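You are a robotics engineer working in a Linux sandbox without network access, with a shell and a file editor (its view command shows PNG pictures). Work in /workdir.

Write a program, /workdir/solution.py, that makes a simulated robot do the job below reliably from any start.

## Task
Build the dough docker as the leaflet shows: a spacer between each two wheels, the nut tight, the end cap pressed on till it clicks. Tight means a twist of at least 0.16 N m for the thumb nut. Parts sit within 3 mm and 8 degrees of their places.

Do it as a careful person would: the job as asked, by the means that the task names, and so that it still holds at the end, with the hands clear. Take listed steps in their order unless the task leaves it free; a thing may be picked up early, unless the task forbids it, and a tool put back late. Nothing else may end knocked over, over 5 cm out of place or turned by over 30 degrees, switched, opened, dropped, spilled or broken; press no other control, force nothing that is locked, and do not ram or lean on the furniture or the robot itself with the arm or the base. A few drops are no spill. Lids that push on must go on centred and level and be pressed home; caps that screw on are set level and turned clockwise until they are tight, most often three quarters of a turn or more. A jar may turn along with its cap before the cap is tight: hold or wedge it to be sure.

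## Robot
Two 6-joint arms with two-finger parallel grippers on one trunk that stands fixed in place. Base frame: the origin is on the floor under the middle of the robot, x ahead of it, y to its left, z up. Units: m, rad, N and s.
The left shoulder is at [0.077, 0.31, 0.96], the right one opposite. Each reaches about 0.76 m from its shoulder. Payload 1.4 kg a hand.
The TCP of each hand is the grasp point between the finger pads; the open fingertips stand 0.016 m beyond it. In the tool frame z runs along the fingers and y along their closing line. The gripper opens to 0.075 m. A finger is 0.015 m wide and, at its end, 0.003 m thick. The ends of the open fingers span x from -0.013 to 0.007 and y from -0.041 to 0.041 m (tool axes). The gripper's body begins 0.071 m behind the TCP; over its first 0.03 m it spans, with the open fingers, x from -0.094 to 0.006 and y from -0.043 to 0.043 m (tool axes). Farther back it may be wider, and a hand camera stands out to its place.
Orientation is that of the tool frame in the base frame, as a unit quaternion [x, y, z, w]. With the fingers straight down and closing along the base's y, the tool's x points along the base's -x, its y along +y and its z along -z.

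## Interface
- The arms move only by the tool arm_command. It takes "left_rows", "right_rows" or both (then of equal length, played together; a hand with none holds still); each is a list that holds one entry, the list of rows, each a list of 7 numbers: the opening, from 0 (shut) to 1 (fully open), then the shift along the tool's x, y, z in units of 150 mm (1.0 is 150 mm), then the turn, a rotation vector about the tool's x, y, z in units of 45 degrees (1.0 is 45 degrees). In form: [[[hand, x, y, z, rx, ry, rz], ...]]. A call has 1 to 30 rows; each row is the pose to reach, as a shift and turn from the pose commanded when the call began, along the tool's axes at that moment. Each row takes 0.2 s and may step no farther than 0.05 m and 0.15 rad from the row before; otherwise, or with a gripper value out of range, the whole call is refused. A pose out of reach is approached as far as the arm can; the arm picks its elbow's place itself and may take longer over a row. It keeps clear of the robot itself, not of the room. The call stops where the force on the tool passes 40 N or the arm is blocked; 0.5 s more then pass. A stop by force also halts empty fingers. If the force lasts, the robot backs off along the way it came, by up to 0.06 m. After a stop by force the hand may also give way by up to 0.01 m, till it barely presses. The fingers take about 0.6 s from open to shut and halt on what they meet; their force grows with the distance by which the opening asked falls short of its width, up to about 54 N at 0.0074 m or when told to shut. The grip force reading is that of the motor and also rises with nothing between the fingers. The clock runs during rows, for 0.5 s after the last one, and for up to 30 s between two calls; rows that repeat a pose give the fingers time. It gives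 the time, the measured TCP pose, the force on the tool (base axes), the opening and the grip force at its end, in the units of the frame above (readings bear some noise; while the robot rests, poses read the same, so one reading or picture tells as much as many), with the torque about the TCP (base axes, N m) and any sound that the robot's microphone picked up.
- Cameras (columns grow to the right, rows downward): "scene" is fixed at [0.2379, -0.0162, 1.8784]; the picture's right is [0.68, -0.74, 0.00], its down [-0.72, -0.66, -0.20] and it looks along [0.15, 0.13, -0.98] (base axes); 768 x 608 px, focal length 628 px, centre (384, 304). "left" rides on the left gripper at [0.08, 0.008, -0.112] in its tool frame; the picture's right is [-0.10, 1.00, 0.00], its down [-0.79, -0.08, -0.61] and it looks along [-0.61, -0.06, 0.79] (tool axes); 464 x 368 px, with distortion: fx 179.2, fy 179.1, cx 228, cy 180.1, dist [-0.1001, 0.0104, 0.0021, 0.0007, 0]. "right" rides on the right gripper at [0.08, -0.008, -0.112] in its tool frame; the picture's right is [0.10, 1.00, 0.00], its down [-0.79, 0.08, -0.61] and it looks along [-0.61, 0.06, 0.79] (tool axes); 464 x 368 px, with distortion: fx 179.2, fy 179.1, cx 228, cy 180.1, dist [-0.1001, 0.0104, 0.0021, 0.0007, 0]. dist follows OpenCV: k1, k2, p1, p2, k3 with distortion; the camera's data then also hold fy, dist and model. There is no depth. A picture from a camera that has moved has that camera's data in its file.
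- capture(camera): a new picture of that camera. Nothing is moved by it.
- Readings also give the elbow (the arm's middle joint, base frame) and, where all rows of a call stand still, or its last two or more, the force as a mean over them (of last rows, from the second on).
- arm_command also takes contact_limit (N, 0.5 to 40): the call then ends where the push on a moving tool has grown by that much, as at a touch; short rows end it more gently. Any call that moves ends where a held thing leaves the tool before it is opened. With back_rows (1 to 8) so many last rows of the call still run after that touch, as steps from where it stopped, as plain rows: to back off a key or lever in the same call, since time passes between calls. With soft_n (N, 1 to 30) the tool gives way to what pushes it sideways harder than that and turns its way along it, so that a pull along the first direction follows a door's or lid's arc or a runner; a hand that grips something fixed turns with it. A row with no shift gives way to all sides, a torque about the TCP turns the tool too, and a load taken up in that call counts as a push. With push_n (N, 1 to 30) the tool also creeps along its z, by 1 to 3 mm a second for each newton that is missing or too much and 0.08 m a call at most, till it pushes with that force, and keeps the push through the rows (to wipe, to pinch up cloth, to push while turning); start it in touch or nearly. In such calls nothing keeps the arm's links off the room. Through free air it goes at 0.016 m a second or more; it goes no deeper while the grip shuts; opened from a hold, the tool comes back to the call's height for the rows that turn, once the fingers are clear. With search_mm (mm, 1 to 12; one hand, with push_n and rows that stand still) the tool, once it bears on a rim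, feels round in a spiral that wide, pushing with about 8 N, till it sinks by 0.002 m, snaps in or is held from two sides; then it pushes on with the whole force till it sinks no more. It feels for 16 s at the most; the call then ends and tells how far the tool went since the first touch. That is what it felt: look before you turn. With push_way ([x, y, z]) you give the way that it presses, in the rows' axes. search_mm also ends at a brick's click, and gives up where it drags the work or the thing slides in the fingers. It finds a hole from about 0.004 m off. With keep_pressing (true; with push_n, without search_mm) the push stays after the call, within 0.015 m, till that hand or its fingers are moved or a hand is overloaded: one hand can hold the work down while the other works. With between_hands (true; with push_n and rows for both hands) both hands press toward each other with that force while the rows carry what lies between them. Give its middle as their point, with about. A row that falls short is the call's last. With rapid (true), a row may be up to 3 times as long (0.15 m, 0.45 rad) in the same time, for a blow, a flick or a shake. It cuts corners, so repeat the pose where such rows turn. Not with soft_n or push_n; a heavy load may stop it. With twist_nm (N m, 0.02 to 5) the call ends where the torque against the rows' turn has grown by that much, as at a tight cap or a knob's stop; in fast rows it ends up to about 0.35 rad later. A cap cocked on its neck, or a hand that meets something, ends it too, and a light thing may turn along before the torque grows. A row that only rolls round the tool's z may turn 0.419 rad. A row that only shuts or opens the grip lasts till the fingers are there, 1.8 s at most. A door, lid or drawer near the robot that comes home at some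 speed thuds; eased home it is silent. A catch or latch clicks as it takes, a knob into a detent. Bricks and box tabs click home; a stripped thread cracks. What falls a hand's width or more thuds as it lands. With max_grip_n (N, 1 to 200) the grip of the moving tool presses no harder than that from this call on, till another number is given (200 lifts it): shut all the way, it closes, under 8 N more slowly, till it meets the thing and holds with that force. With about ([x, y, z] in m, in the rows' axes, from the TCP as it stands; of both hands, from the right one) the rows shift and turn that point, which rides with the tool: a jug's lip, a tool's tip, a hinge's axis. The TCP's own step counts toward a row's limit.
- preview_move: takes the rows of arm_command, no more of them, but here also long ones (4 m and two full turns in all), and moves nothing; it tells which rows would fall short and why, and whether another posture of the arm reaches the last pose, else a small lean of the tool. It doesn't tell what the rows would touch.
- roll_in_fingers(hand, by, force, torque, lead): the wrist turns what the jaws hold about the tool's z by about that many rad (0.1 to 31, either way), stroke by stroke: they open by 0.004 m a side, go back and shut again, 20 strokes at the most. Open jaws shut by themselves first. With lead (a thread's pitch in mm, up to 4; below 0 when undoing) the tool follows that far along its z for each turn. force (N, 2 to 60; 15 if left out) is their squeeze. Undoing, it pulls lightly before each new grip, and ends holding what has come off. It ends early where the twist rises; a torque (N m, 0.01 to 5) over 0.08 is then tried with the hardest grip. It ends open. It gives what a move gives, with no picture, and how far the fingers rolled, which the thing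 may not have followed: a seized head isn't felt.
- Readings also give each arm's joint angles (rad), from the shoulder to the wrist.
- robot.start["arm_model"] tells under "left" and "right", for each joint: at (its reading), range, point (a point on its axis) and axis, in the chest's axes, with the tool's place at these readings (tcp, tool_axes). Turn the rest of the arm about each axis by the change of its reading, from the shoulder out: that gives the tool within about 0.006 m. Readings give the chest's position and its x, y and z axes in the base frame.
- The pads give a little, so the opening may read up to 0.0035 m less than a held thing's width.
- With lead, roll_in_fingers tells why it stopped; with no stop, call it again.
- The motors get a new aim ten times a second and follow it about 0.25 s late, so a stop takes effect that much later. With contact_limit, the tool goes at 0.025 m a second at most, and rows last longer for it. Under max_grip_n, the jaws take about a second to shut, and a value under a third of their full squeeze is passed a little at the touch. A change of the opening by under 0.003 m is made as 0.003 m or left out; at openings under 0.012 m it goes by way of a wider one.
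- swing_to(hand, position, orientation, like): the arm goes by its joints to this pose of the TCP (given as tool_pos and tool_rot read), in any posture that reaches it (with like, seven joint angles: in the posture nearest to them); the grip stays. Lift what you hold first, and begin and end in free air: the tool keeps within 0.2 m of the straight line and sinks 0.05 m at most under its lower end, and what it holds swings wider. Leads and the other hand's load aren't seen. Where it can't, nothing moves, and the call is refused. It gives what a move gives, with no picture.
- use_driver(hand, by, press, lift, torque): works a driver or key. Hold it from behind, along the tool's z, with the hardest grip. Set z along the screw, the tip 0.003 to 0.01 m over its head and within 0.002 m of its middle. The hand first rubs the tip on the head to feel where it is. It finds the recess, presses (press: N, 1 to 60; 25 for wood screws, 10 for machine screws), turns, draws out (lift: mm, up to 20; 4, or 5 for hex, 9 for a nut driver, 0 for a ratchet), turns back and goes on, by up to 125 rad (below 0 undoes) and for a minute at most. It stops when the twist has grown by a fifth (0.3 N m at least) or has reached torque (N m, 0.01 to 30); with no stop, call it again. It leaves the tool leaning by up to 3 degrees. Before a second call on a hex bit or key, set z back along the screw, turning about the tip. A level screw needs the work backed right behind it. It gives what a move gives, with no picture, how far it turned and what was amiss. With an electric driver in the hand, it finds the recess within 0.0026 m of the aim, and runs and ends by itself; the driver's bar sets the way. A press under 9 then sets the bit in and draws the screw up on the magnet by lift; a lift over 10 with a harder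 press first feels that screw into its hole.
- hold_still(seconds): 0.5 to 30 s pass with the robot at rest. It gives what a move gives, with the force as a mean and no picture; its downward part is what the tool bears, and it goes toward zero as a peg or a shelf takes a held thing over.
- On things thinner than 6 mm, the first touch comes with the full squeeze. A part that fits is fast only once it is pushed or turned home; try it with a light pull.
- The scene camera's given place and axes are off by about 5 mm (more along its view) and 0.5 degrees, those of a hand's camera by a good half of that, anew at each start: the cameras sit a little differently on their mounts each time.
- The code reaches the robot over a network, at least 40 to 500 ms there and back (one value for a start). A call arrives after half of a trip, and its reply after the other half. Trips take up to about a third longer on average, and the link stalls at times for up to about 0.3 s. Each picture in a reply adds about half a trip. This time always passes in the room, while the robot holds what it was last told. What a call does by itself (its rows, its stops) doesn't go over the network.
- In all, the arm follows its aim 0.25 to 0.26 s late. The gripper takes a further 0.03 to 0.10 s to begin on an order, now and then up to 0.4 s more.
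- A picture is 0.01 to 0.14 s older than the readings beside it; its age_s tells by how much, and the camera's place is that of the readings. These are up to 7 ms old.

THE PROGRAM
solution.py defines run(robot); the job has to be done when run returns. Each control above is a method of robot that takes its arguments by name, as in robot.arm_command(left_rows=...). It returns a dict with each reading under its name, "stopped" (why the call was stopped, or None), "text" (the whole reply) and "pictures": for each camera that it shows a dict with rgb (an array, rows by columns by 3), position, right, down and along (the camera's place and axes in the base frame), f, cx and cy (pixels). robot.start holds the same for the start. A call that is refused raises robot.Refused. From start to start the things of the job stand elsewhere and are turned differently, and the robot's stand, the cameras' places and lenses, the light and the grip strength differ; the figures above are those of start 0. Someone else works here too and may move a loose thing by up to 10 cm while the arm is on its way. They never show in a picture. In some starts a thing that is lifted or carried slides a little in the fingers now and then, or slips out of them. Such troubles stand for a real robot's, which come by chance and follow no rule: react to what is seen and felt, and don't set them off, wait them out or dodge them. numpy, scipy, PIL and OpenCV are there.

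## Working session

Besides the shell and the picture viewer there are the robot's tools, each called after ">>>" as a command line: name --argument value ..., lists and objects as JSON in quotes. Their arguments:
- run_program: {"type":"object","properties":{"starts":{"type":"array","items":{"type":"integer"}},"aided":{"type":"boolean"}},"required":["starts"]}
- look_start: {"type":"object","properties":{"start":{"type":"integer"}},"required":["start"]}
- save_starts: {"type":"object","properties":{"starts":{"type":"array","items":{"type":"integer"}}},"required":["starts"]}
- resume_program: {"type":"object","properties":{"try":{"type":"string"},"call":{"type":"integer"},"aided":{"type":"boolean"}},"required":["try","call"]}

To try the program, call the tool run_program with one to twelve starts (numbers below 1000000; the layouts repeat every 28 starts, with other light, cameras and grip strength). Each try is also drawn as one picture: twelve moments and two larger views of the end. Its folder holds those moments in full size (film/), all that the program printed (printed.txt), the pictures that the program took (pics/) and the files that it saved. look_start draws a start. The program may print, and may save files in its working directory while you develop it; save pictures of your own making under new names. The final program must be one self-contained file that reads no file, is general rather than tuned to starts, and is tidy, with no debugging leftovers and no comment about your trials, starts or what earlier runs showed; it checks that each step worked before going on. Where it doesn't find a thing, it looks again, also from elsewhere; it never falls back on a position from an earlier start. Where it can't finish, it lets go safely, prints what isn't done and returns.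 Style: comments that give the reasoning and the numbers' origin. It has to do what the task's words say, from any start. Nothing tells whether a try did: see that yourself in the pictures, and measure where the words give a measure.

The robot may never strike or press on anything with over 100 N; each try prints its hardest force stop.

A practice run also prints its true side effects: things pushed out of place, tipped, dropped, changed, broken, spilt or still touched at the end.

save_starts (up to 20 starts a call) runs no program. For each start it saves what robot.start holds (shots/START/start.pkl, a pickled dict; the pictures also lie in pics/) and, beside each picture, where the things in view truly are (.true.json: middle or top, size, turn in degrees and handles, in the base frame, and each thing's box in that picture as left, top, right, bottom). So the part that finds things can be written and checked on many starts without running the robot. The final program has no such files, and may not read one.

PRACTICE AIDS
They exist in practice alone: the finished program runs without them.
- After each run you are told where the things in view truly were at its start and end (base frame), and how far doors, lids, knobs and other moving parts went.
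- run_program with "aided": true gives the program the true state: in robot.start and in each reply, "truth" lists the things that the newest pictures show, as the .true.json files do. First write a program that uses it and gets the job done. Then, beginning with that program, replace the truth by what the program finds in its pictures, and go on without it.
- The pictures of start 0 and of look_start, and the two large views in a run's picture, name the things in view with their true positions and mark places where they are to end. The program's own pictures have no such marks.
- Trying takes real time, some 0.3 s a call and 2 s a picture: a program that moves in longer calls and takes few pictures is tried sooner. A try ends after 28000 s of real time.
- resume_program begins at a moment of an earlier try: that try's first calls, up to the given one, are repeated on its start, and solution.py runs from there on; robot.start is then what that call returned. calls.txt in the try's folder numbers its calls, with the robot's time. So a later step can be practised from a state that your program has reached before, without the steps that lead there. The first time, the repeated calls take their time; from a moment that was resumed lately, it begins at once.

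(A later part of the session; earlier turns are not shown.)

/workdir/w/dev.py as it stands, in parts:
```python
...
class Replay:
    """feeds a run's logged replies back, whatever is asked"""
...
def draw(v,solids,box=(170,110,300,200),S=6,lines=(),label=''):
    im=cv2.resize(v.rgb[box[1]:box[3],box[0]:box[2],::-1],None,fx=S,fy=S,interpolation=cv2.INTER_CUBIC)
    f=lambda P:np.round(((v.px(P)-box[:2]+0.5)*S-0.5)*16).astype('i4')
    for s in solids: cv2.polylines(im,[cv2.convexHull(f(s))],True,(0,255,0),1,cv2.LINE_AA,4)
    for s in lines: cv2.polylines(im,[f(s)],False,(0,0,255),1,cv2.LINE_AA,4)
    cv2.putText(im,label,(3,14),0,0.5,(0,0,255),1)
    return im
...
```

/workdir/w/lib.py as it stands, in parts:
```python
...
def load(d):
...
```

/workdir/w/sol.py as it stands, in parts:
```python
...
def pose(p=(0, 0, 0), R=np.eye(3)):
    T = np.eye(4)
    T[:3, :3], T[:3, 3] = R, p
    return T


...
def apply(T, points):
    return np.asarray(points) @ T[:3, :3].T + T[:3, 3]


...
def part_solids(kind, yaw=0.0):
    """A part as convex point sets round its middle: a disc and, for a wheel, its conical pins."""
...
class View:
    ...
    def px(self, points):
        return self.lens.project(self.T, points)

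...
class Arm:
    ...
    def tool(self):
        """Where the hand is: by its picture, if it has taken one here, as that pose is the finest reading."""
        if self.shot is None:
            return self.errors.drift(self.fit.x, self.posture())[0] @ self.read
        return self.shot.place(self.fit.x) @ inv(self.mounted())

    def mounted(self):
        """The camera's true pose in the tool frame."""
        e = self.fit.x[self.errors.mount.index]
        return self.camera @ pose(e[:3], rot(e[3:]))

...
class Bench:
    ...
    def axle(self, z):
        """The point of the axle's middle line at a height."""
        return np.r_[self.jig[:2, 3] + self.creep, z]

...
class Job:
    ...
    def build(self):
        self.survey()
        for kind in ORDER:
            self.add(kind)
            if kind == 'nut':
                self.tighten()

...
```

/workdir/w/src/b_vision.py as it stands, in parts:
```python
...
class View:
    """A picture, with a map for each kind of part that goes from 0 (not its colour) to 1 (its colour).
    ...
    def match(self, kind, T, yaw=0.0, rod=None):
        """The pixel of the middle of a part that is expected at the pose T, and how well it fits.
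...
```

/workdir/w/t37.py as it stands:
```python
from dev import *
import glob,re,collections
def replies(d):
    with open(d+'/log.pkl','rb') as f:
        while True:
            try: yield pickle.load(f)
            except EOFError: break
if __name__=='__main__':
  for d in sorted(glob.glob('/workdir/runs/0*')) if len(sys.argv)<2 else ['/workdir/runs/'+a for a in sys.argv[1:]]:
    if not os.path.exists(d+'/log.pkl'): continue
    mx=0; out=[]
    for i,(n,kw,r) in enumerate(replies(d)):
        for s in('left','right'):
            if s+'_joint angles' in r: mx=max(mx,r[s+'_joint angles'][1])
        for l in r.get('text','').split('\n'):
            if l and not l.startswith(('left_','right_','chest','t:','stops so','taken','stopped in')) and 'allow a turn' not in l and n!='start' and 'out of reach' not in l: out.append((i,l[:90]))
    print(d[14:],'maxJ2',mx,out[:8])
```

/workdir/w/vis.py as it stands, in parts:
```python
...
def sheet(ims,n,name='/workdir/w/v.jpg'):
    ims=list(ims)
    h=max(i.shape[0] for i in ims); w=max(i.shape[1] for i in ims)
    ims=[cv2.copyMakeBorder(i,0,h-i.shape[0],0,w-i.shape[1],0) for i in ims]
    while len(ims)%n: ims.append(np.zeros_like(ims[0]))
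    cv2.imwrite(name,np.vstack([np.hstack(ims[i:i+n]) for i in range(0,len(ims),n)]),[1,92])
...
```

>>> run_program --starts '[2,0,1,4,11,13,14,15,17,18]'

```text
start 2: the program ran to its end; ended at 775 s after 431 calls; force stops 0; side effects: none; picture: runs/026_start2/film.png
truly, at the start (base frame, m): brass bush middle [0.614, -0.178, 0.744], turned 80.0 degrees; pin wheel middle [0.603, 0.126, 0.744], turned -76.0 degrees; blue spacer middle [0.559, -0.002, 0.744], turned -94.0 degrees; pin wheel middle [0.536, 0.253, 0.744], turned -51.0 degrees; blue spacer middle [0.538, -0.13, 0.744], turned -12.0 degrees; pin wheel middle [0.51, 0.148, 0.744], turned -26.0 degrees; blue spacer middle [0.455, -0.143, 0.744], turned -46.0 degrees; pin wheel middle [0.441, 0.318, 0.744], turned 4.0 degrees; blue spacer middle [0.391, -0.02, 0.744], turned -17.0 degrees; pin wheel middle [0.411, 0.122, 0.744], turned 8.0 degrees; blue spacer middle [0.322, -0.111, 0.744], turned 36.0 degrees; pin wheel middle [0.327, 0.255, 0.744], turned 28.0 degrees; blue spacer middle [0.309, 0.036, 0.744], turned 19.0 degrees; pin wheel middle [0.314, 0.131, 0.744], turned 58.0 degrees; brass bush middle [0.54, -0.054, 0.744], turned 37.0 degrees; thumb nut middle [0.655, -0.049, 0.746], turned -32.0 degrees
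truly, at the end (base frame, m): brass bush middle [0.47, 0.049, 0.884], turned 117.0 degrees; pin wheel middle [0.47, 0.049, 0.875], turned -64.0 degrees; blue spacer middle [0.47, 0.049, 0.867], turned -140.0 degrees; pin wheel middle [0.47, 0.049, 0.825], turned -65.0 degrees; pin wheel middle [0.47, 0.049, 0.841], turned -32.0 degrees; pin wheel middle [0.47, 0.049, 0.858], turned 13.0 degrees; pin wheel middle [0.47, 0.049, 0.791], turned 5.0 degrees; pin wheel middle [0.47, 0.049, 0.774], turned 5.0 degrees; pin wheel middle [0.47, 0.049, 0.808], turned 68.0 degrees; thumb nut middle [0.47, 0.049, 0.895], turned -14.0 degrees; red end cap middle [0.47, 0.049, 0.911], turned -4.0 degrees; cooling rack middle [0.54, -0.48, 0.879], turned -90.0 degrees; pink box right lid wing middle [0.326, 0.561, 0.741], turned to 0.0 degrees (shut 90.0, open 0.0); pink box lid middle [0.418, 0.564, 0.741], turned to 0.0 degrees (shut 90.0, open 0.0); pink box left lid wing middle [0.51, 0.561, 0.741], turned to 0.0 degrees (shut 90.0, open 0.0); pink box back wall middle [0.418, 0.666, 0.741], turned to -0.0 degrees (shut 90.0, open 0.0)
truly, parts that move: pink box right lid wing turns from 90 (shut) to 0 (open) degrees: 0 at the start, 0 to 0 on the way, 0 at the end; pink box lid turns from 90 (shut) to 0 (open) degrees: 0 at the start, 0 to 0 on the way, 0 at the end; pink box left lid wing turns from 90 (shut) to 0 (open) degrees: 0 at the start, 0 to 0 on the way, 0 at the end; pink box back wall turns from 90 (shut) to 0 (open) degrees: -0 at the start, -0 to -0 on the way, -0 at the end

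start 0: the program ran to its end; ended at 824 s after 417 calls; force stops 0; side effects: none; picture: runs/026_start0/film.png
truly, at the start (base frame, m): brass bush middle [0.339, -0.032, 0.744], turned -137.0 degrees; pin wheel middle [0.634, 0.134, 0.744], turned -91.0 degrees; blue spacer middle [0.531, -0.176, 0.744], turned -79.0 degrees; pin wheel middle [0.55, 0.184, 0.744], turned -46.0 degrees; blue spacer middle [0.462, -0.049, 0.744], turned 0.0 degrees; pin wheel middle [0.55, 0.094, 0.744], turned -24.0 degrees; blue spacer middle [0.51, -0.095, 0.744], turned -166.0 degrees; pin wheel middle [0.507, 0.28, 0.744], turned -24.0 degrees; blue spacer middle [0.414, -0.036, 0.744], turned 158.0 degrees; pin wheel middle [0.465, 0.119, 0.744], turned 20.0 degrees; blue spacer middle [0.419, -0.237, 0.744], turned 42.0 degrees; pin wheel middle [0.388, 0.205, 0.744], turned 67.0 degrees; blue spacer middle [0.469, -0.217, 0.744], turned 69.0 degrees; pin wheel middle [0.358, 0.078, 0.744], turned 65.0 degrees; brass bush middle [0.477, 0.021, 0.744], turned -34.0 degrees; thumb nut middle [0.7, -0.095, 0.746], turned 125.0 degrees
truly, at the end (base frame, m): pin wheel middle [0.52, -0.001, 0.875], turned -105.0 degrees; blue spacer middle [0.52, -0.001, 0.833], turned -60.0 degrees; pin wheel middle [0.52, -0.001, 0.825], turned -69.0 degrees; pin wheel middle [0.52, -0.001, 0.842], turned -33.0 degrees; blue spacer middle [0.52, -0.001, 0.85], turned -150.0 degrees; pin wheel middle [0.52, -0.001, 0.858], turned -69.0 degrees; pin wheel middle [0.52, -0.001, 0.808], turned 3.0 degrees; blue spacer middle [0.52, -0.001, 0.867], turned 66.0 degrees; pin wheel middle [0.52, -0.001, 0.791], turned 41.0 degrees; pin wheel middle [0.52, -0.001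, 0.774], turned 84.0 degrees; brass bush middle [0.52, -0.001, 0.884], turned -58.0 degrees; thumb nut middle [0.52, -0.001, 0.895], turned 140.0 degrees; red end cap middle [0.52, -0.001, 0.911], turned -118.0 degrees; pink box right lid wing middle [0.376, 0.511, 0.741], turned to 0.0 degrees (shut 90.0, open 0.0); pink box right back ear middle [0.366, 0.617, 0.741], turned to 0.0 degrees (shut 90.0, open 0.0); pink box lid middle [0.468, 0.514, 0.741], turned to 0.0 degrees (shut 90.0, open 0.0)
truly, parts that move: pink box right lid wing turns from 90 (shut) to 0 (open) degrees: 0 at the start, 0 to 0 on the way, 0 at the end; pink box right back ear turns from 90 (shut) to 0 (open) degrees: 0 at the start, 0 to 0 on the way, 0 at the end; pink box lid turns from 90 (shut) to 0 (open) degrees: 0 at the start, 0 to 0 on the way, 0 at the end

start 1: the program ran to its end; ended at 907 s after 464 calls; force stops 0; side effects: none; picture: runs/026_start1/film.png
truly, at the start (base frame, m): brass bush middle [0.294, -0.098, 0.744], turned -59.0 degrees; pin wheel middle [0.543, 0.031, 0.744], turned -73.0 degrees; blue spacer middle [0.44, -0.269, 0.744], turned -42.0 degrees; pin wheel middle [0.5, 0.141, 0.744], turned -54.0 degrees; blue spacer middle [0.342, -0.111, 0.744], turned -53.0 degrees; pin wheel middle [0.442, 0.001, 0.744], turned -1.0 degrees; blue spacer middle [0.401, -0.159, 0.744], turned -37.0 degrees; pin wheel middle [0.389, 0.159, 0.744], turned 6.0 degrees; blue spacer middle [0.293, -0.142, 0.744], turned -16.0 degrees; pin wheel middle [0.365, 0.019, 0.744], turned 20.0 degrees; blue spacer middle [0.364, -0.22, 0.744], turned -2.0 degrees; pin wheel middle [0.294, 0.16, 0.744], turned 13.0 degrees; blue spacer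 middle [0.268, -0.218, 0.744], turned 35.0 degrees; pin wheel middle [0.267, -0.019, 0.744], turned 58.0 degrees; brass bush middle [0.325, -0.323, 0.744], turned 149.0 degrees; thumb nut middle [0.469, -0.184, 0.746], turned -34.0 degrees
truly, at the end (base frame, m): pin wheel middle [0.422, -0.101, 0.875], turned -84.0 degrees; pin wheel middle [0.422, -0.101, 0.825], turned -87.0 degrees; pin wheel middle [0.422, -0.101, 0.842], turned -13.0 degrees; blue spacer middle [0.422, -0.101, 0.867], turned -82.0 degrees; pin wheel middle [0.422, -0.101, 0.808], turned -46.0 degrees; pin wheel middle [0.422, -0.101, 0.791], turned 26.0 degrees; pin wheel middle [0.422, -0.101, 0.858], turned -7.0 degrees; pin wheel middle [0.422, -0.101, 0.774], turned 29.0 degrees; brass bush middle [0.422, -0.101, 0.884], turned -177.0 degrees; thumb nut middle [0.422, -0.101, 0.895], turned -20.0 degrees; red end cap middle [0.422, -0.101, 0.911], turned -21.0 degrees; cooling rack middle [0.49, -0.63, 0.879], turned -90.0 degrees; pink box right lid wing middle [0.276, 0.411, 0.741], turned to 0.0 degrees (shut 90.0, open 0.0); pink box lid middle [0.368, 0.414, 0.741], turned to 0.0 degrees (shut 90.0, open 0.0); pink box left lid wing middle [0.46, 0.411, 0.741], turned to 0.0 degrees (shut 90.0, open 0.0); pink box lid flap middle [0.368, 0.317, 0.741], turned to 0.0 degrees (shut 90.0, open 0.0)
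truly, parts that move: pink box right lid wing turns from 90 (shut) to 0 (open) degrees: 0 at the start, 0 to 0 on the way, 0 at the end; pink box lid turns from 90 (shut) to 0 (open) degrees: 0 at the start, 0 to 0 on the way, 0 at the end; pink box left lid wing turns from 90 (shut) to 0 (open) degrees: 0 at the start, 0 to 0 on the way, 0 at the end; pink box lid flap turns from 90 (shut) to 0 (open) degrees: 0 at the start, 0 to 0 on the way, 0 at the end

start 4: the program ran to its end; ended at 833 s after 421 calls; force stops 0; side effects: none; picture: runs/026_start4/film.png
truly, at the start (base frame, m): brass bush middle [0.376, 0.029, 0.744], turned 170.0 degrees; pin wheel middle [0.643, 0.226, 0.744], turned -79.0 degrees; blue spacer middle [0.61, -0.009, 0.744], turned -25.0 degrees; pin wheel middle [0.554, 0.26, 0.744], turned -39.0 degrees; blue spacer middle [0.507, -0.064, 0.744], turned 115.0 degrees; pin wheel middle [0.582, 0.117, 0.744], turned -9.0 degrees; blue spacer middle [0.491, 0.0, 0.744], turned 0.0 degrees; pin wheel middle [0.465, 0.259, 0.744], turned -2.0 degrees; blue spacer middle [0.502, -0.137, 0.744], turned 18.0 degrees; pin wheel middle [0.489, 0.138, 0.744], turned 16.0 degrees; blue spacer middle [0.426, 0.014, 0.744], turned 22.0 degrees; pin wheel middle [0.373, 0.264, 0.744], turned 36.0 degrees; blue spacer middle [0.393, -0.093, 0.744], turned 35.0 degrees; pin wheel middle [0.372, 0.153, 0.744], turned 75.0 degrees; brass bush middle [0.57, -0.184, 0.744], turned -1.0 degrees; thumb nut middle [0.588, -0.077, 0.746], turned 8.0 degrees
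truly, at the end (base frame, m): pin wheel middle [0.52, 0.05, 0.858], turned -103.0 degrees; blue spacer middle [0.52, 0.05, 0.867], turned -53.0 degrees; pin wheel middle [0.52, 0.05, 0.842], turned -72.0 degrees; pin wheel middle [0.52, 0.05, 0.875], turned 46.0 degrees; blue spacer middle [0.52, 0.05, 0.85], turned -18.0 degrees; pin wheel middle [0.52, 0.049, 0.808], turned -7.0 degrees; pin wheel middle [0.52, 0.049, 0.825], turned 7.0 degrees; pin wheel middle [0.52, 0.049, 0.774], turned 9.0 degrees; pin wheel middle [0.521, 0.049, 0.791], turned 65.0 degrees; brass bush middle [0.52, 0.05, 0.884], turned 59.0 degrees; thumb nut middle [0.52, 0.05, 0.895], turned 26.0 degrees; red end cap middle [0.52, 0.05, 0.911], turned -30.0 degrees; pink box right lid wing middle [0.376, 0.561, 0.741], turned to 0.0 degrees (shut 90.0, open 0.0); cooling rack middle [0.59, -0.48, 0.879], turned -90.0 degrees; pink box lid flap middle [0.468, 0.467, 0.741], turned to 0.0 degrees (shut 90.0, open 0.0); pink box lid middle [0.468, 0.564, 0.741], turned to 0.0 degrees (shut 90.0, open 0.0)
truly, parts that move: pink box right lid wing turns from 90 (shut) to 0 (open) degrees: 0 at the start, 0 to 0 on the way, 0 at the end; pink box lid flap turns from 90 (shut) to 0 (open) degrees: 0 at the start, 0 to 0 on the way, 0 at the end; pink box lid turns from 90 (shut) to 0 (open) degrees: 0 at the start, 0 to 0 on the way, 0 at the end

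start 11: the program ran to its end; ended at 1080 s after 518 calls; force stops 0; side effects: none; picture: runs/026_start11/film.png
truly, at the start (base frame, m): brass bush middle [0.399, 0.037, 0.744], turned -40.0 degrees; pin wheel middle [0.602, 0.226, 0.744], turned -68.0 degrees; blue spacer middle [0.591, -0.185, 0.744], turned 105.0 degrees; pin wheel middle [0.505, 0.261, 0.744], turned -42.0 degrees; blue spacer middle [0.449, -0.107, 0.744], turned -113.0 degrees; pin wheel middle [0.549, 0.12, 0.744], turned -22.0 degrees; blue spacer middle [0.43, -0.178, 0.744], turned -47.0 degrees; pin wheel middle [0.417, 0.274, 0.744], turned -7.0 degrees; blue spacer middle [0.423, -0.022, 0.744], turned 36.0 degrees; pin wheel middle [0.425, 0.156, 0.744], turned 14.0 degrees; blue spacer middle [0.37, -0.109, 0.744], turned 37.0 degrees; pin wheel middle [0.327, 0.275, 0.744], turned 23.0 degrees; blue spacer middle [0.348, -0.04, 0.744], turned 45.0 degrees; pin wheel middle [0.33, 0.042, 0.744], turned 64.0 degrees; brass bush middle [0.43, 0.088, 0.744], turned 94.0 degrees; thumb nut middle [0.509, -0.016, 0.746], turned -22.0 degrees
truly, at the end (base frame, m): pin wheel middle [0.471, 0.049, 0.858], turned -101.0 degrees; blue spacer middle [0.471, 0.049, 0.867], turned 171.0 degrees; pin wheel middle [0.471, 0.049, 0.842], turned -66.0 degrees; pin wheel middle [0.471, 0.049, 0.875], turned 6.0 degrees; blue spacer middle [0.471, 0.049, 0.833], turned -24.0 degrees; pin wheel middle [0.471, 0.049, 0.791], turned -24.0 degrees; blue spacer middle [0.471, 0.049, 0.85], turned 25.0 degrees; pin wheel middle [0.471, 0.049, 0.825], turned 1.0 degrees; pin wheel middle [0.471, 0.049, 0.774], turned 5.0 degrees; pin wheel middle [0.471, 0.049,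 0.808], turned 76.0 degrees; brass bush middle [0.471, 0.049, 0.884], turned 104.0 degrees; thumb nut middle [0.471, 0.049, 0.895], turned -37.0 degrees; red end cap middle [0.471, 0.049, 0.911], turned -8.0 degrees; cooling rack middle [0.54, -0.48, 0.879], turned -90.0 degrees; pink box right lid wing middle [0.326, 0.561, 0.741], turned to 0.0 degrees (shut 90.0, open 0.0); pink box lid flap middle [0.418, 0.467, 0.741], turned to 0.0 degrees (shut 90.0, open 0.0)
truly, parts that move: pink box right lid wing turns from 90 (shut) to 0 (open) degrees: 0 at the start, 0 to 0 on the way, 0 at the end; pink box lid flap turns from 90 (shut) to 0 (open) degrees: 0 at the start, 0 to 0 on the way, 0 at the end

start 13: the program ran to its end; ended at 891 s after 538 calls; force stops 0; side effects: none; picture: runs/026_start13/film.png
truly, at the start (base frame, m): brass bush middle [0.291, -0.196, 0.744], turned -102.0 degrees; pin wheel middle [0.59, 0.107, 0.744], turned -96.0 degrees; blue spacer middle [0.542, -0.21, 0.744], turned -42.0 degrees; pin wheel middle [0.539, 0.204, 0.744], turned -53.0 degrees; blue spacer middle [0.48, -0.135, 0.744], turned -46.0 degrees; pin wheel middle [0.5, 0.094, 0.744], turned -24.0 degrees; blue spacer middle [0.408, -0.202, 0.744], turned -12.0 degrees; pin wheel middle [0.435, 0.224, 0.744], turned -20.0 degrees; blue spacer middle [0.443, -0.059, 0.744], turned -59.0 degrees; pin wheel middle [0.413, 0.098, 0.744], turned 15.0 degrees; blue spacer middle [0.466, -0.238, 0.744], turned 82.0 degrees; pin wheel middle [0.347, 0.199, 0.744], turned 9.0 degrees; blue spacer middle [0.334, -0.073, 0.744], turned 57.0 degrees; pin wheel middle [0.368, 0.003, 0.744], turned 88.0 degrees; brass bush middle [0.527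, -0.132, 0.744], turned -127.0 degrees; thumb nut middle [0.567, -0.076, 0.746], turned -23.0 degrees
truly, at the end (base frame, m): brass bush middle [0.472, -0.001, 0.884], turned -69.0 degrees; pin wheel middle [0.472, -0.001, 0.875], turned -109.0 degrees; blue spacer middle [0.472, -0.001, 0.833], turned -17.0 degrees; pin wheel middle [0.472, -0.001, 0.858], turned -75.0 degrees; pin wheel middle [0.472, -0.001, 0.841], turned -52.0 degrees; pin wheel middle [0.472, 0.0, 0.791], turned -43.0 degrees; blue spacer middle [0.472, -0.001, 0.85], turned -79.0 degrees; pin wheel middle [0.472, -0.001, 0.808], turned -2.0 degrees; blue spacer middle [0.472, -0.001, 0.867], turned 100.0 degrees; pin wheel middle [0.472, -0.001, 0.774], turned 2.0 degrees; pin wheel middle [0.472, -0.001, 0.825], turned 73.0 degrees; thumb nut middle [0.472, 0.0, 0.895], turned -9.0 degrees; red end cap middle [0.472, 0.0, 0.911], turned 45.0 degrees; cooling rack middle [0.54, -0.53, 0.879], turned -90.0 degrees; pink box right lid wing middle [0.326, 0.511, 0.741], turned to 0.0 degrees (shut 90.0, open 0.0); pink box lid flap middle [0.418, 0.417, 0.741], turned to 0.0 degrees (shut 90.0, open 0.0)
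truly, parts that move: pink box right lid wing turns from 90 (shut) to 0 (open) degrees: 0 at the start, 0 to 0 on the way, 0 at the end; pink box lid flap turns from 90 (shut) to 0 (open) degrees: 0 at the start, 0 to 0 on the way, 0 at the end

start 14: the program ran to its end; ended at 864 s after 495 calls; force stops 0; side effects: none; picture: runs/026_start14/film.png
truly, at the start (base frame, m): brass bush middle [0.423, 0.096, 0.744], turned -28.0 degrees; pin wheel middle [0.604, 0.246, 0.744], turned -79.0 degrees; blue spacer middle [0.496, -0.081, 0.744], turned -23.0 degrees; pin wheel middle [0.5, 0.322, 0.744], turned -30.0 degrees; blue spacer middle [0.464, 0.01, 0.744], turned -60.0 degrees; pin wheel middle [0.506, 0.226, 0.744], turned -47.0 degrees; blue spacer middle [0.411, -0.126, 0.744], turned 6.0 degrees; pin wheel middle [0.415, 0.309, 0.744], turned -2.0 degrees; blue spacer middle [0.519, -0.013, 0.744], turned -11.0 degrees; pin wheel middle [0.415, 0.219, 0.744], turned 20.0 degrees; blue spacer middle [0.413, 0.025, 0.744], turned -133.0 degrees; pin wheel middle [0.393, 0.395, 0.744], turned 26.0 degrees; blue spacer middle [0.352, -0.003, 0.744], turned 18.0 degrees; pin wheel middle [0.32, 0.14, 0.744], turned 43.0 degrees; brass bush middle [0.298, 0.058, 0.744], turned -88.0 degrees; thumb nut middle [0.584, 0.018, 0.746], turned -108.0 degrees
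truly, at the end (base frame, m): brass bush middle [0.471, 0.098, 0.884], turned -56.0 degrees; pin wheel middle [0.471, 0.098, 0.875], turned -94.0 degrees; pin wheel middle [0.471, 0.098, 0.842], turned -61.0 degrees; pin wheel middle [0.471, 0.098, 0.858], turned -60.0 degrees; blue spacer middle [0.471, 0.098, 0.867], turned 35.0 degrees; pin wheel middle [0.471, 0.098, 0.774], turned -31.0 degrees; pin wheel middle [0.471, 0.098, 0.791], turned 10.0 degrees; pin wheel middle [0.471, 0.098, 0.825], turned -25.0 degrees; pin wheel middle [0.471, 0.098, 0.808], turned 50.0 degrees; thumb nut middle [0.471, 0.098, 0.895], turned -126.0 degrees; red end cap middle [0.471, 0.098, 0.911], turned 23.0 degrees; cooling rack middle [0.54, -0.43, 0.879], turned -90.0 degrees; pink box lid flap middle [0.418, 0.517, 0.741], turned to 0.0 degrees (shut 90.0, open 0.0); pink box right lid wing middle [0.326, 0.611, 0.741], turned to 0.0 degrees (shut 90.0, open 0.0); pink box lid middle [0.418, 0.614, 0.741], turned to 0.0 degrees (shut 90.0, open 0.0); pink box left lid wing middle [0.51, 0.611, 0.741], turned to 0.0 degrees (shut 90.0, open 0.0)
truly, parts that move: pink box lid flap turns from 90 (shut) to 0 (open) degrees: 0 at the start, 0 to 0 on the way, 0 at the end; pink box right lid wing turns from 90 (shut) to 0 (open) degrees: 0 at the start, 0 to 0 on the way, 0 at the end; pink box lid turns from 90 (shut) to 0 (open) degrees: 0 at the start, 0 to 0 on the way, 0 at the end; pink box left lid wing turns from 90 (shut) to 0 (open) degrees: 0 at the start, 0 to 0 on the way, 0 at the end

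start 15: the program ran to its end; ended at 876 s after 485 calls; force stops 0; side effects: none; picture: runs/026_start15/film.png
truly, at the start (base frame, m): brass bush middle [0.727, -0.152, 0.744], turned -12.0 degrees; pin wheel middle [0.647, 0.152, 0.744], turned -41.0 degrees; blue spacer middle [0.513, -0.167, 0.744], turned 84.0 degrees; pin wheel middle [0.551, 0.195, 0.744], turned -37.0 degrees; blue spacer middle [0.504, -0.105, 0.744], turned -21.0 degrees; pin wheel middle [0.544, 0.075, 0.744], turned 4.0 degrees; blue spacer middle [0.548, -0.244, 0.744], turned -17.0 degrees; pin wheel middle [0.465, 0.209, 0.744], turned -2.0 degrees; blue spacer middle [0.45, 0.003, 0.744], turned 3.0 degrees; pin wheel middle [0.465, 0.119, 0.744], turned 20.0 degrees; blue spacer middle [0.34, -0.08, 0.744], turned -34.0 degrees; pin wheel middle [0.371, 0.244, 0.744], turned 57.0 degrees; blue spacer middle [0.369, -0.15, 0.744], turned 54.0 degrees; pin wheel middle [0.366, 0.007, 0.744], turned 78.0 degrees; brass bush middle [0.473, -0.044, 0.744], turned -37.0 degrees; thumb nut middle [0.567, -0.099, 0.746], turned 8.0 degrees
truly, at the end (base frame, m): pin wheel middle [0.519, -0.001, 0.842], turned -66.0 degrees; blue spacer middle [0.519, -0.001, 0.816], turned 100.0 degrees; pin wheel middle [0.519, -0.001, 0.825], turned -71.0 degrees; blue spacer middle [0.519, -0.002, 0.833], turned -12.0 degrees; pin wheel middle [0.519, -0.001, 0.875], turned 42.0 degrees; blue spacer middle [0.519, -0.001, 0.867], turned 60.0 degrees; pin wheel middle [0.519, -0.002, 0.791], turned -28.0 degrees; blue spacer middle [0.519, -0.001, 0.85], turned -12.0 degrees; pin wheel middle [0.519, -0.001, 0.808], turned 6.0 degrees; pin wheel middle [0.519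, -0.002, 0.774], turned 41.0 degrees; pin wheel middle [0.519, -0.001, 0.858], turned 114.0 degrees; thumb nut middle [0.52, -0.001, 0.895], turned 20.0 degrees; red end cap middle [0.52, -0.001, 0.911], turned 41.0 degrees; pink box right lid wing middle [0.376, 0.511, 0.741], turned to 0.0 degrees (shut 90.0, open 0.0); cooling rack middle [0.59, -0.53, 0.879], turned -90.0 degrees; pink box lid middle [0.468, 0.514, 0.741], turned to 0.0 degrees (shut 90.0, open 0.0)
truly, parts that move: pink box right lid wing turns from 90 (shut) to 0 (open) degrees: 0 at the start, 0 to 0 on the way, 0 at the end; pink box lid turns from 90 (shut) to 0 (open) degrees: 0 at the start, 0 to 0 on the way, 0 at the end

start 17: the program ran to its end; ended at 1006 s after 606 calls; force stops 0; side effects: none; picture: runs/026_start17/film.png
truly, at the start (base frame, m): brass bush middle [0.558, -0.01, 0.744], turned 6.0 degrees; pin wheel middle [0.642, 0.213, 0.744], turned -61.0 degrees; blue spacer middle [0.516, -0.105, 0.744], turned -19.0 degrees; pin wheel middle [0.55, 0.234, 0.744], turned -46.0 degrees; blue spacer middle [0.462, 0.008, 0.744], turned -60.0 degrees; pin wheel middle [0.55, 0.144, 0.744], turned -24.0 degrees; blue spacer middle [0.513, -0.187, 0.744], turned -3.0 degrees; pin wheel middle [0.548, 0.34, 0.744], turned 9.0 degrees; blue spacer middle [0.462, -0.075, 0.744], turned -18.0 degrees; pin wheel middle [0.465, 0.169, 0.744], turned 20.0 degrees; blue spacer middle [0.455, -0.135, 0.744], turned 16.0 degrees; pin wheel middle [0.436, 0.319, 0.744], turned 27.0 degrees; blue spacer middle [0.342, -0.016, 0.744], turned 48.0 degrees; pin wheel middle [0.378, 0.103, 0.744], turned 50.0 degrees; brass bush middle [0.431, -0.181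, 0.744], turned -23.0 degrees; thumb nut middle [0.669, -0.012, 0.746], turned 30.0 degrees
truly, at the end (base frame, m): brass bush middle [0.519, 0.049, 0.884], turned -23.0 degrees; pin wheel middle [0.52, 0.049, 0.875], turned -55.0 degrees; blue spacer middle [0.519, 0.049, 0.833], turned -6.0 degrees; pin wheel middle [0.52, 0.049, 0.825], turned -65.0 degrees; blue spacer middle [0.52, 0.049, 0.85], turned -63.0 degrees; pin wheel middle [0.52, 0.049, 0.858], turned -27.0 degrees; blue spacer middle [0.52, 0.049, 0.867], turned 17.0 degrees; pin wheel middle [0.52, 0.049, 0.842], turned -27.0 degrees; pin wheel middle [0.519, 0.049, 0.791], turned 7.0 degrees; pin wheel middle [0.52, 0.049, 0.808], turned 15.0 degrees; pin wheel middle [0.52, 0.049, 0.774], turned 44.0 degrees; thumb nut middle [0.519, 0.049, 0.895], turned 21.0 degrees; red end cap middle [0.519, 0.049, 0.911], turned -26.0 degrees; pink box right lid wing middle [0.376, 0.561, 0.741], turned to 0.0 degrees (shut 90.0, open 0.0); pink box lid flap middle [0.468, 0.467, 0.741], turned to 0.0 degrees (shut 90.0, open 0.0); cooling rack middle [0.59, -0.48, 0.879], turned -90.0 degrees
truly, parts that move: pink box right lid wing turns from 90 (shut) to 0 (open) degrees: 0 at the start, 0 to 0 on the way, 0 at the end; pink box lid flap turns from 90 (shut) to 0 (open) degrees: 0 at the start, 0 to 0 on the way, 0 at the end

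start 18: the program ran to its end; ended at 927 s after 453 calls; force stops 0; side effects: none; picture: runs/026_start18/film.png
truly, at the start (base frame, m): brass bush middle [0.567, -0.129, 0.744], turned 62.0 degrees; pin wheel middle [0.647, 0.109, 0.744], turned -47.0 degrees; blue spacer middle [0.506, -0.25, 0.744], turned -75.0 degrees; pin wheel middle [0.549, 0.15, 0.744], turned -56.0 degrees; blue spacer middle [0.507, -0.166, 0.744], turned -171.0 degrees; pin wheel middle [0.55, 0.044, 0.744], turned -24.0 degrees; blue spacer middle [0.462, -0.253, 0.744], turned 2.0 degrees; pin wheel middle [0.465, 0.159, 0.744], turned -2.0 degrees; blue spacer middle [0.445, -0.198, 0.744], turned -6.0 degrees; pin wheel middle [0.375, -0.045, 0.744], turned 15.0 degrees; blue spacer middle [0.404, -0.287, 0.744], turned 10.0 degrees; pin wheel middle [0.365, 0.171, 0.744], turned 46.0 degrees; blue spacer middle [0.372, -0.181, 0.744], turned -36.0 degrees; pin wheel middle [0.457, 0.048, 0.744], turned 68.0 degrees; brass bush middle [0.583, -0.192, 0.744], turned 154.0 degrees; thumb nut middle [0.709, -0.15, 0.746], turned 2.0 degrees
truly, at the end (base frame, m): pin wheel middle [0.52, -0.051, 0.875], turned -73.0 degrees; pin wheel middle [0.52, -0.051, 0.825], turned -77.0 degrees; blue spacer middle [0.52, -0.051, 0.85], turned -161.0 degrees; pin wheel middle [0.52, -0.051, 0.842], turned -44.0 degrees; pin wheel middle [0.52, -0.051, 0.858], turned -37.0 degrees; pin wheel middle [0.52, -0.051, 0.774], turned 6.0 degrees; blue spacer middle [0.52, -0.051, 0.867], turned 71.0 degrees; pin wheel middle [0.52, -0.051, 0.791], turned 44.0 degrees; pin wheel middle [0.52, -0.051, 0.808], turned 65.0 degrees; thumb nut middle [0.52, -0.051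, 0.895], turned 20.0 degrees; red end cap middle [0.52, -0.051, 0.911], turned 17.0 degrees; pink box right lid wing middle [0.376, 0.461, 0.741], turned to 0.0 degrees (shut 90.0, open 0.0); pink box right back ear middle [0.366, 0.567, 0.741], turned to 0.0 degrees (shut 90.0, open 0.0); pink box lid middle [0.468, 0.464, 0.741], turned to 0.0 degrees (shut 90.0, open 0.0); pink box back wall middle [0.468, 0.566, 0.741], turned to -0.0 degrees (shut 90.0, open 0.0); cooling rack middle [0.59, -0.58, 0.879], turned -90.0 degrees
truly, parts that move: pink box right lid wing turns from 90 (shut) to 0 (open) degrees: 0 at the start, 0 to 0 on the way, 0 at the end; pink box right back ear turns from 90 (shut) to 0 (open) degrees: 0 at the start, 0 to 0 on the way, 0 at the end; pink box lid turns from 90 (shut) to 0 (open) degrees: 0 at the start, 0 to 0 on the way, 0 at the end; pink box back wall turns from 90 (shut) to 0 (open) degrees: -0 at the start, -0 to -0 on the way, -0 at the end
```

```bash
cd /workdir/w; cat > brief.py <<'E'
import sys,re,os,subprocess,numpy as np
runs=sorted(r for r in os.listdir('/workdir/runs') if r.startswith(sys.argv[1]))
for run in runs:
    t=subprocess.run(['python','/workdir/w/cond.py',run],capture_output=True,text=True).stdout
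    lines=t.split('\n'); pk=[l.count('[')-len(re.findall(r'<[^>]*\[',l)) for l in lines[1:] if ' g(' in l]
    print('==',run,'pecks',''.join('%x'%min(max(p,0),15) for p in pk))
    for l in lines:
        ev=[e for e in re.findall(r'<([^>]*)>',l) if not re.match(r'! direct match (0\.[89]|1\.)|parts \[2, 7, 6, 1, 1\]|BUILT 17|seen \[True, True\]',e)]
        if l.startswith('nut') and 'stroke' in l: ev=[e for e in ev if not e.startswith('stroke')]+[re.search(r'stroke (\w)',l).group(1)+' '+str(sum(int(x) for x in re.findall(r' (\d+)!?(?= )',l.split('stroke')[1].split('>')[1])))+' '+' '.join(re.findall(r'\d+!',l))]
        if l.startswith('cap') and 'SNAP' in l: ev.append(re.search(r'SNAP\S*',l).group(0))
        if ev: print('   ',' '.join(l.split()[:3]),'|',' | '.join(e[:70] for e in ev))
E
python brief.py 026; python t37.py $(ls ../runs | grep ^026) | cut -c1-200
```

```text
== 026_start0 pecks 11111111111111111
    wheel l p35 | ! let go thud
    nut r p50 | l 2179 64! 12!
    cap r p35 | SNAP10.
== 026_start1 pecks 22111613411311121
    wheel l p35 | ! gone
    spacer r p30 | short , approached as far as the arm can: row 18 (row 18: the arm woul | travel stopped out of reach t: 306.5
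    nut r p35 | r 2161 75! 6!
    cap r p35 | SNAP8.8
== 026_start11 pecks 11311311a111111117
    wheel l p40 | bad width 0.0436
    wheel l p40 | bad width 0.0437
    nut r p50 | l 2159 114! 4!
    cap r p44 | ! gone | ! no plan cap [] | drag cap [ 0.72 -0.06  0.75] right [ 44.13 120.64  45.68] [-0.04  0.   | drag down [2.97 1.5  2.29] [2.7 0.3 0.4] | drag end [5.29 0.54 2.03] [ 4.8  1.2 -0.8]
    cap r p50 | SNAP8.
== 026_start13 pecks 16213176613111217
    wheel l p35 | ! let go thud
    nut r p40 | l 2160 115! 5!
    cap r p44 | SNAP8.7
== 026_start14 pecks 111111112121112a16
    bush l p35 | ! let go thud
    wheel l p35 | ! gone
    nut l p40 | l 2166 31! 5!
    cap r p35 | SNAP10.
== 026_start15 pecks 11311111212522111
    spacer r p35 | ! let go thud
    wheel r p35 | bad width 0.0441
    nut r p35 | r 2155 23! 6!
    cap r p35 | SNAP9.9
== 026_start17 pecks 113153311181111a61
    nut r p52 | l 2156 25! 4!
    cap r p35 | SNAP5.9
== 026_start18 pecks 11162116111111121
    nut r p47 | r 2176 30! 19!
    cap r p35 | SNAP7.1
== 026_start2 pecks 11111111111211511
    wheel l p35 | bad width 0.0542
    wheel l p35 | ! gone
    nut r p40 | l 2163 138! 11!
    cap r p44 | SNAP6.7
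== 026_start4 pecks 11111111122111111
    spacer r p35 | ! let go thud
    wheel l p35 | ! let go thud
    nut r p35 | l 2167 114! 17!
    cap r p47 | SNAP6.9
026_start0 maxJ2 1.321 [(66, 'heard: thud'), (412, 'heard: snap')]
026_start1 maxJ2 1.004 [(459, 'heard: snap')]
026_start11 maxJ2 1.386 [(513, 'heard: snap')]
026_start13 maxJ2 1.314 [(119, 'heard: thud'), (533, 'heard: snap')]
026_start14 maxJ2 1.185 [(48, 'heard: thud'), (490, 'heard: snap')]
026_start15 maxJ2 1.332 [(99, 'heard: thud'), (480, 'heard: snap')]
026_start17 maxJ2 1.396 [(601, 'heard: snap')]
026_start18 maxJ2 1.332 [(448, 'heard: snap')]
026_start2 maxJ2 1.316 [(426, 'heard: snap')]
026_start4 maxJ2 1.234 [(88, 'heard: thud'), (102, 'heard: thud'), (416, 'heard: snap')]
```

```bash
cd /workdir/w; cp -r src src_026; cp sol.py sol_026.py; nproc; cat > t48.py <<'E'
from dev import *
import sys
run=sys.argv[1]
sol.log=lambda *a:None
rec=[]
class J(Job):
    def see_held(s,arm,view):
        Job.see_held(s,arm,view); rec.append(dict(kind=arm.held.kind,side=arm.side,pose=arm.held.pose.copy(),views=[],pecks=[],cam=arm.mounted())); s.keep(arm,view)
    def keep(s,arm,view):
        rec[-1]['views'].append(dict(call=s.bench.robot.i,rgb=view.rgb,lens=view.lens,T=view.T,tool=arm.tool(),cast=view.cast,width=arm.width,axle=s.bench.axle(0),map=(view.maps[arm.held.kind]*255).astype('u1')))
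    def hover(s,arm,*a):
        look=s.bench.look
        def lk(a_=None,**k):
            v=look(a_,**k); s.last=v; return v
        s.bench.look=lk
        r=Job.hover(s,arm,*a); s.bench.look=look
        if r is not None: s.keep(arm,s.last); rec[-1]['pecks'].append(a[1]+r)
        return r
    def thread_on(s,arm,*a):
        r=Job.thread_on(s,arm,*a); rec[-1]['seat']=r; return r
j=J(Replay(run))
try: j.build()
except Exception as e: print(run,'!',repr(e))
pickle.dump(rec,open('/workdir/w/ck/%s_held.pkl'%run,'wb')); print(run,len(rec))
E
time (ls ../runs | grep ^026 | OMP_NUM_THREADS=1 xargs -P 4 -n 1 python t48.py)
```

```text
2
026_start0 17
026_start1 17
026_start11 18
026_start13 17
026_start14 18
026_start15 17
026_start18 17
026_start2 17
026_start17 18
026_start4 17
real	3m34.095s
user	6m48.884s
sys	0m8.500s
```

```bash
cd /workdir/w; cat > t49.py <<'E'
from dev import *
import sys
ims=[]
for run in sys.argv[1:]:
  for k,r in enumerate(pickle.load(open('ck/%s_held.pkl'%run,'rb'))):
    if len(r['pecks'])<6: continue
    print(run,k,r['kind'],r['side'],len(r['pecks']),'seat',None if r['seat'] is None else r['seat']*1000,'w',[round(v['width']*1000,1) for v in r['views']][:3])
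    for v in (r['views'][0],r['views'][1],r['views'][-1]):
        V=View.__new__(View); V.rgb,V.lens,V.T=v['rgb'],v['lens'],v['T']
        T=v['tool']@r['pose']; c=V.px(T[:3,3]).astype(int)
        w=48 if r['kind']=='wheel' else 24; S=3 if r['kind']=='wheel' else 6
        ims.append(draw(V,[apply(T,s) for s in part_solids(r['kind'])[:1]],np.array([c[0]-w,c[1]-w*2//3,c[0]+w,c[1]+w*2//3]),S,label='%s %d %d'%(run[9:],k,v['call'])))
sheet(ims,6)
E
python t49.py $(ls ../runs | grep ^026)
```

```text
026_start1 5 wheel left 6 seat [ 0.73 -0.26] w [31.2, 31.2, 31.2]
026_start11 8 spacer right 10 seat None w [23.8, 23.8, 23.8]
026_start11 17 cap right 7 seat [-1.83  1.55] w [14.9, 14.9, 14.9]
026_start13 1 wheel left 6 seat [-0.76  1.63] w [31.4, 31.4, 31.4]
026_start13 6 spacer right 7 seat [-0.92 -0.52] w [22.1, 22.1, 22.1]
026_start13 7 wheel right 6 seat [-3.56  0.84] w [31.4, 31.4, 31.4]
026_start13 8 spacer right 6 seat [-2.34  0.15] w [23.7, 23.7, 23.4]
026_start13 16 cap right 7 seat [-3.59  0.72] w [15.0, 15.0, 15.0]
026_start14 15 nut right 10 seat None w [28.1, 28.1, 28.1]
026_start14 17 cap right 6 seat [-3.12 -1.71] w [14.8, 14.8, 14.8]
026_start17 10 spacer right 8 seat [-1.68 -0.52] w [23.6, 23.6, 23.6]
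026_start17 15 nut right 10 seat None w [28.2, 28.2, 28.2]
026_start17 16 nut right 6 seat [ 0.06 -0.63] w [28.2, 28.2, 28.2]
026_start18 3 wheel left 6 seat [-3.59  0.15] w [31.1, 31.1, 31.1]
026_start18 7 wheel left 6 seat [-3.28  0.73] w [31.1, 31.1, 31.1]
```

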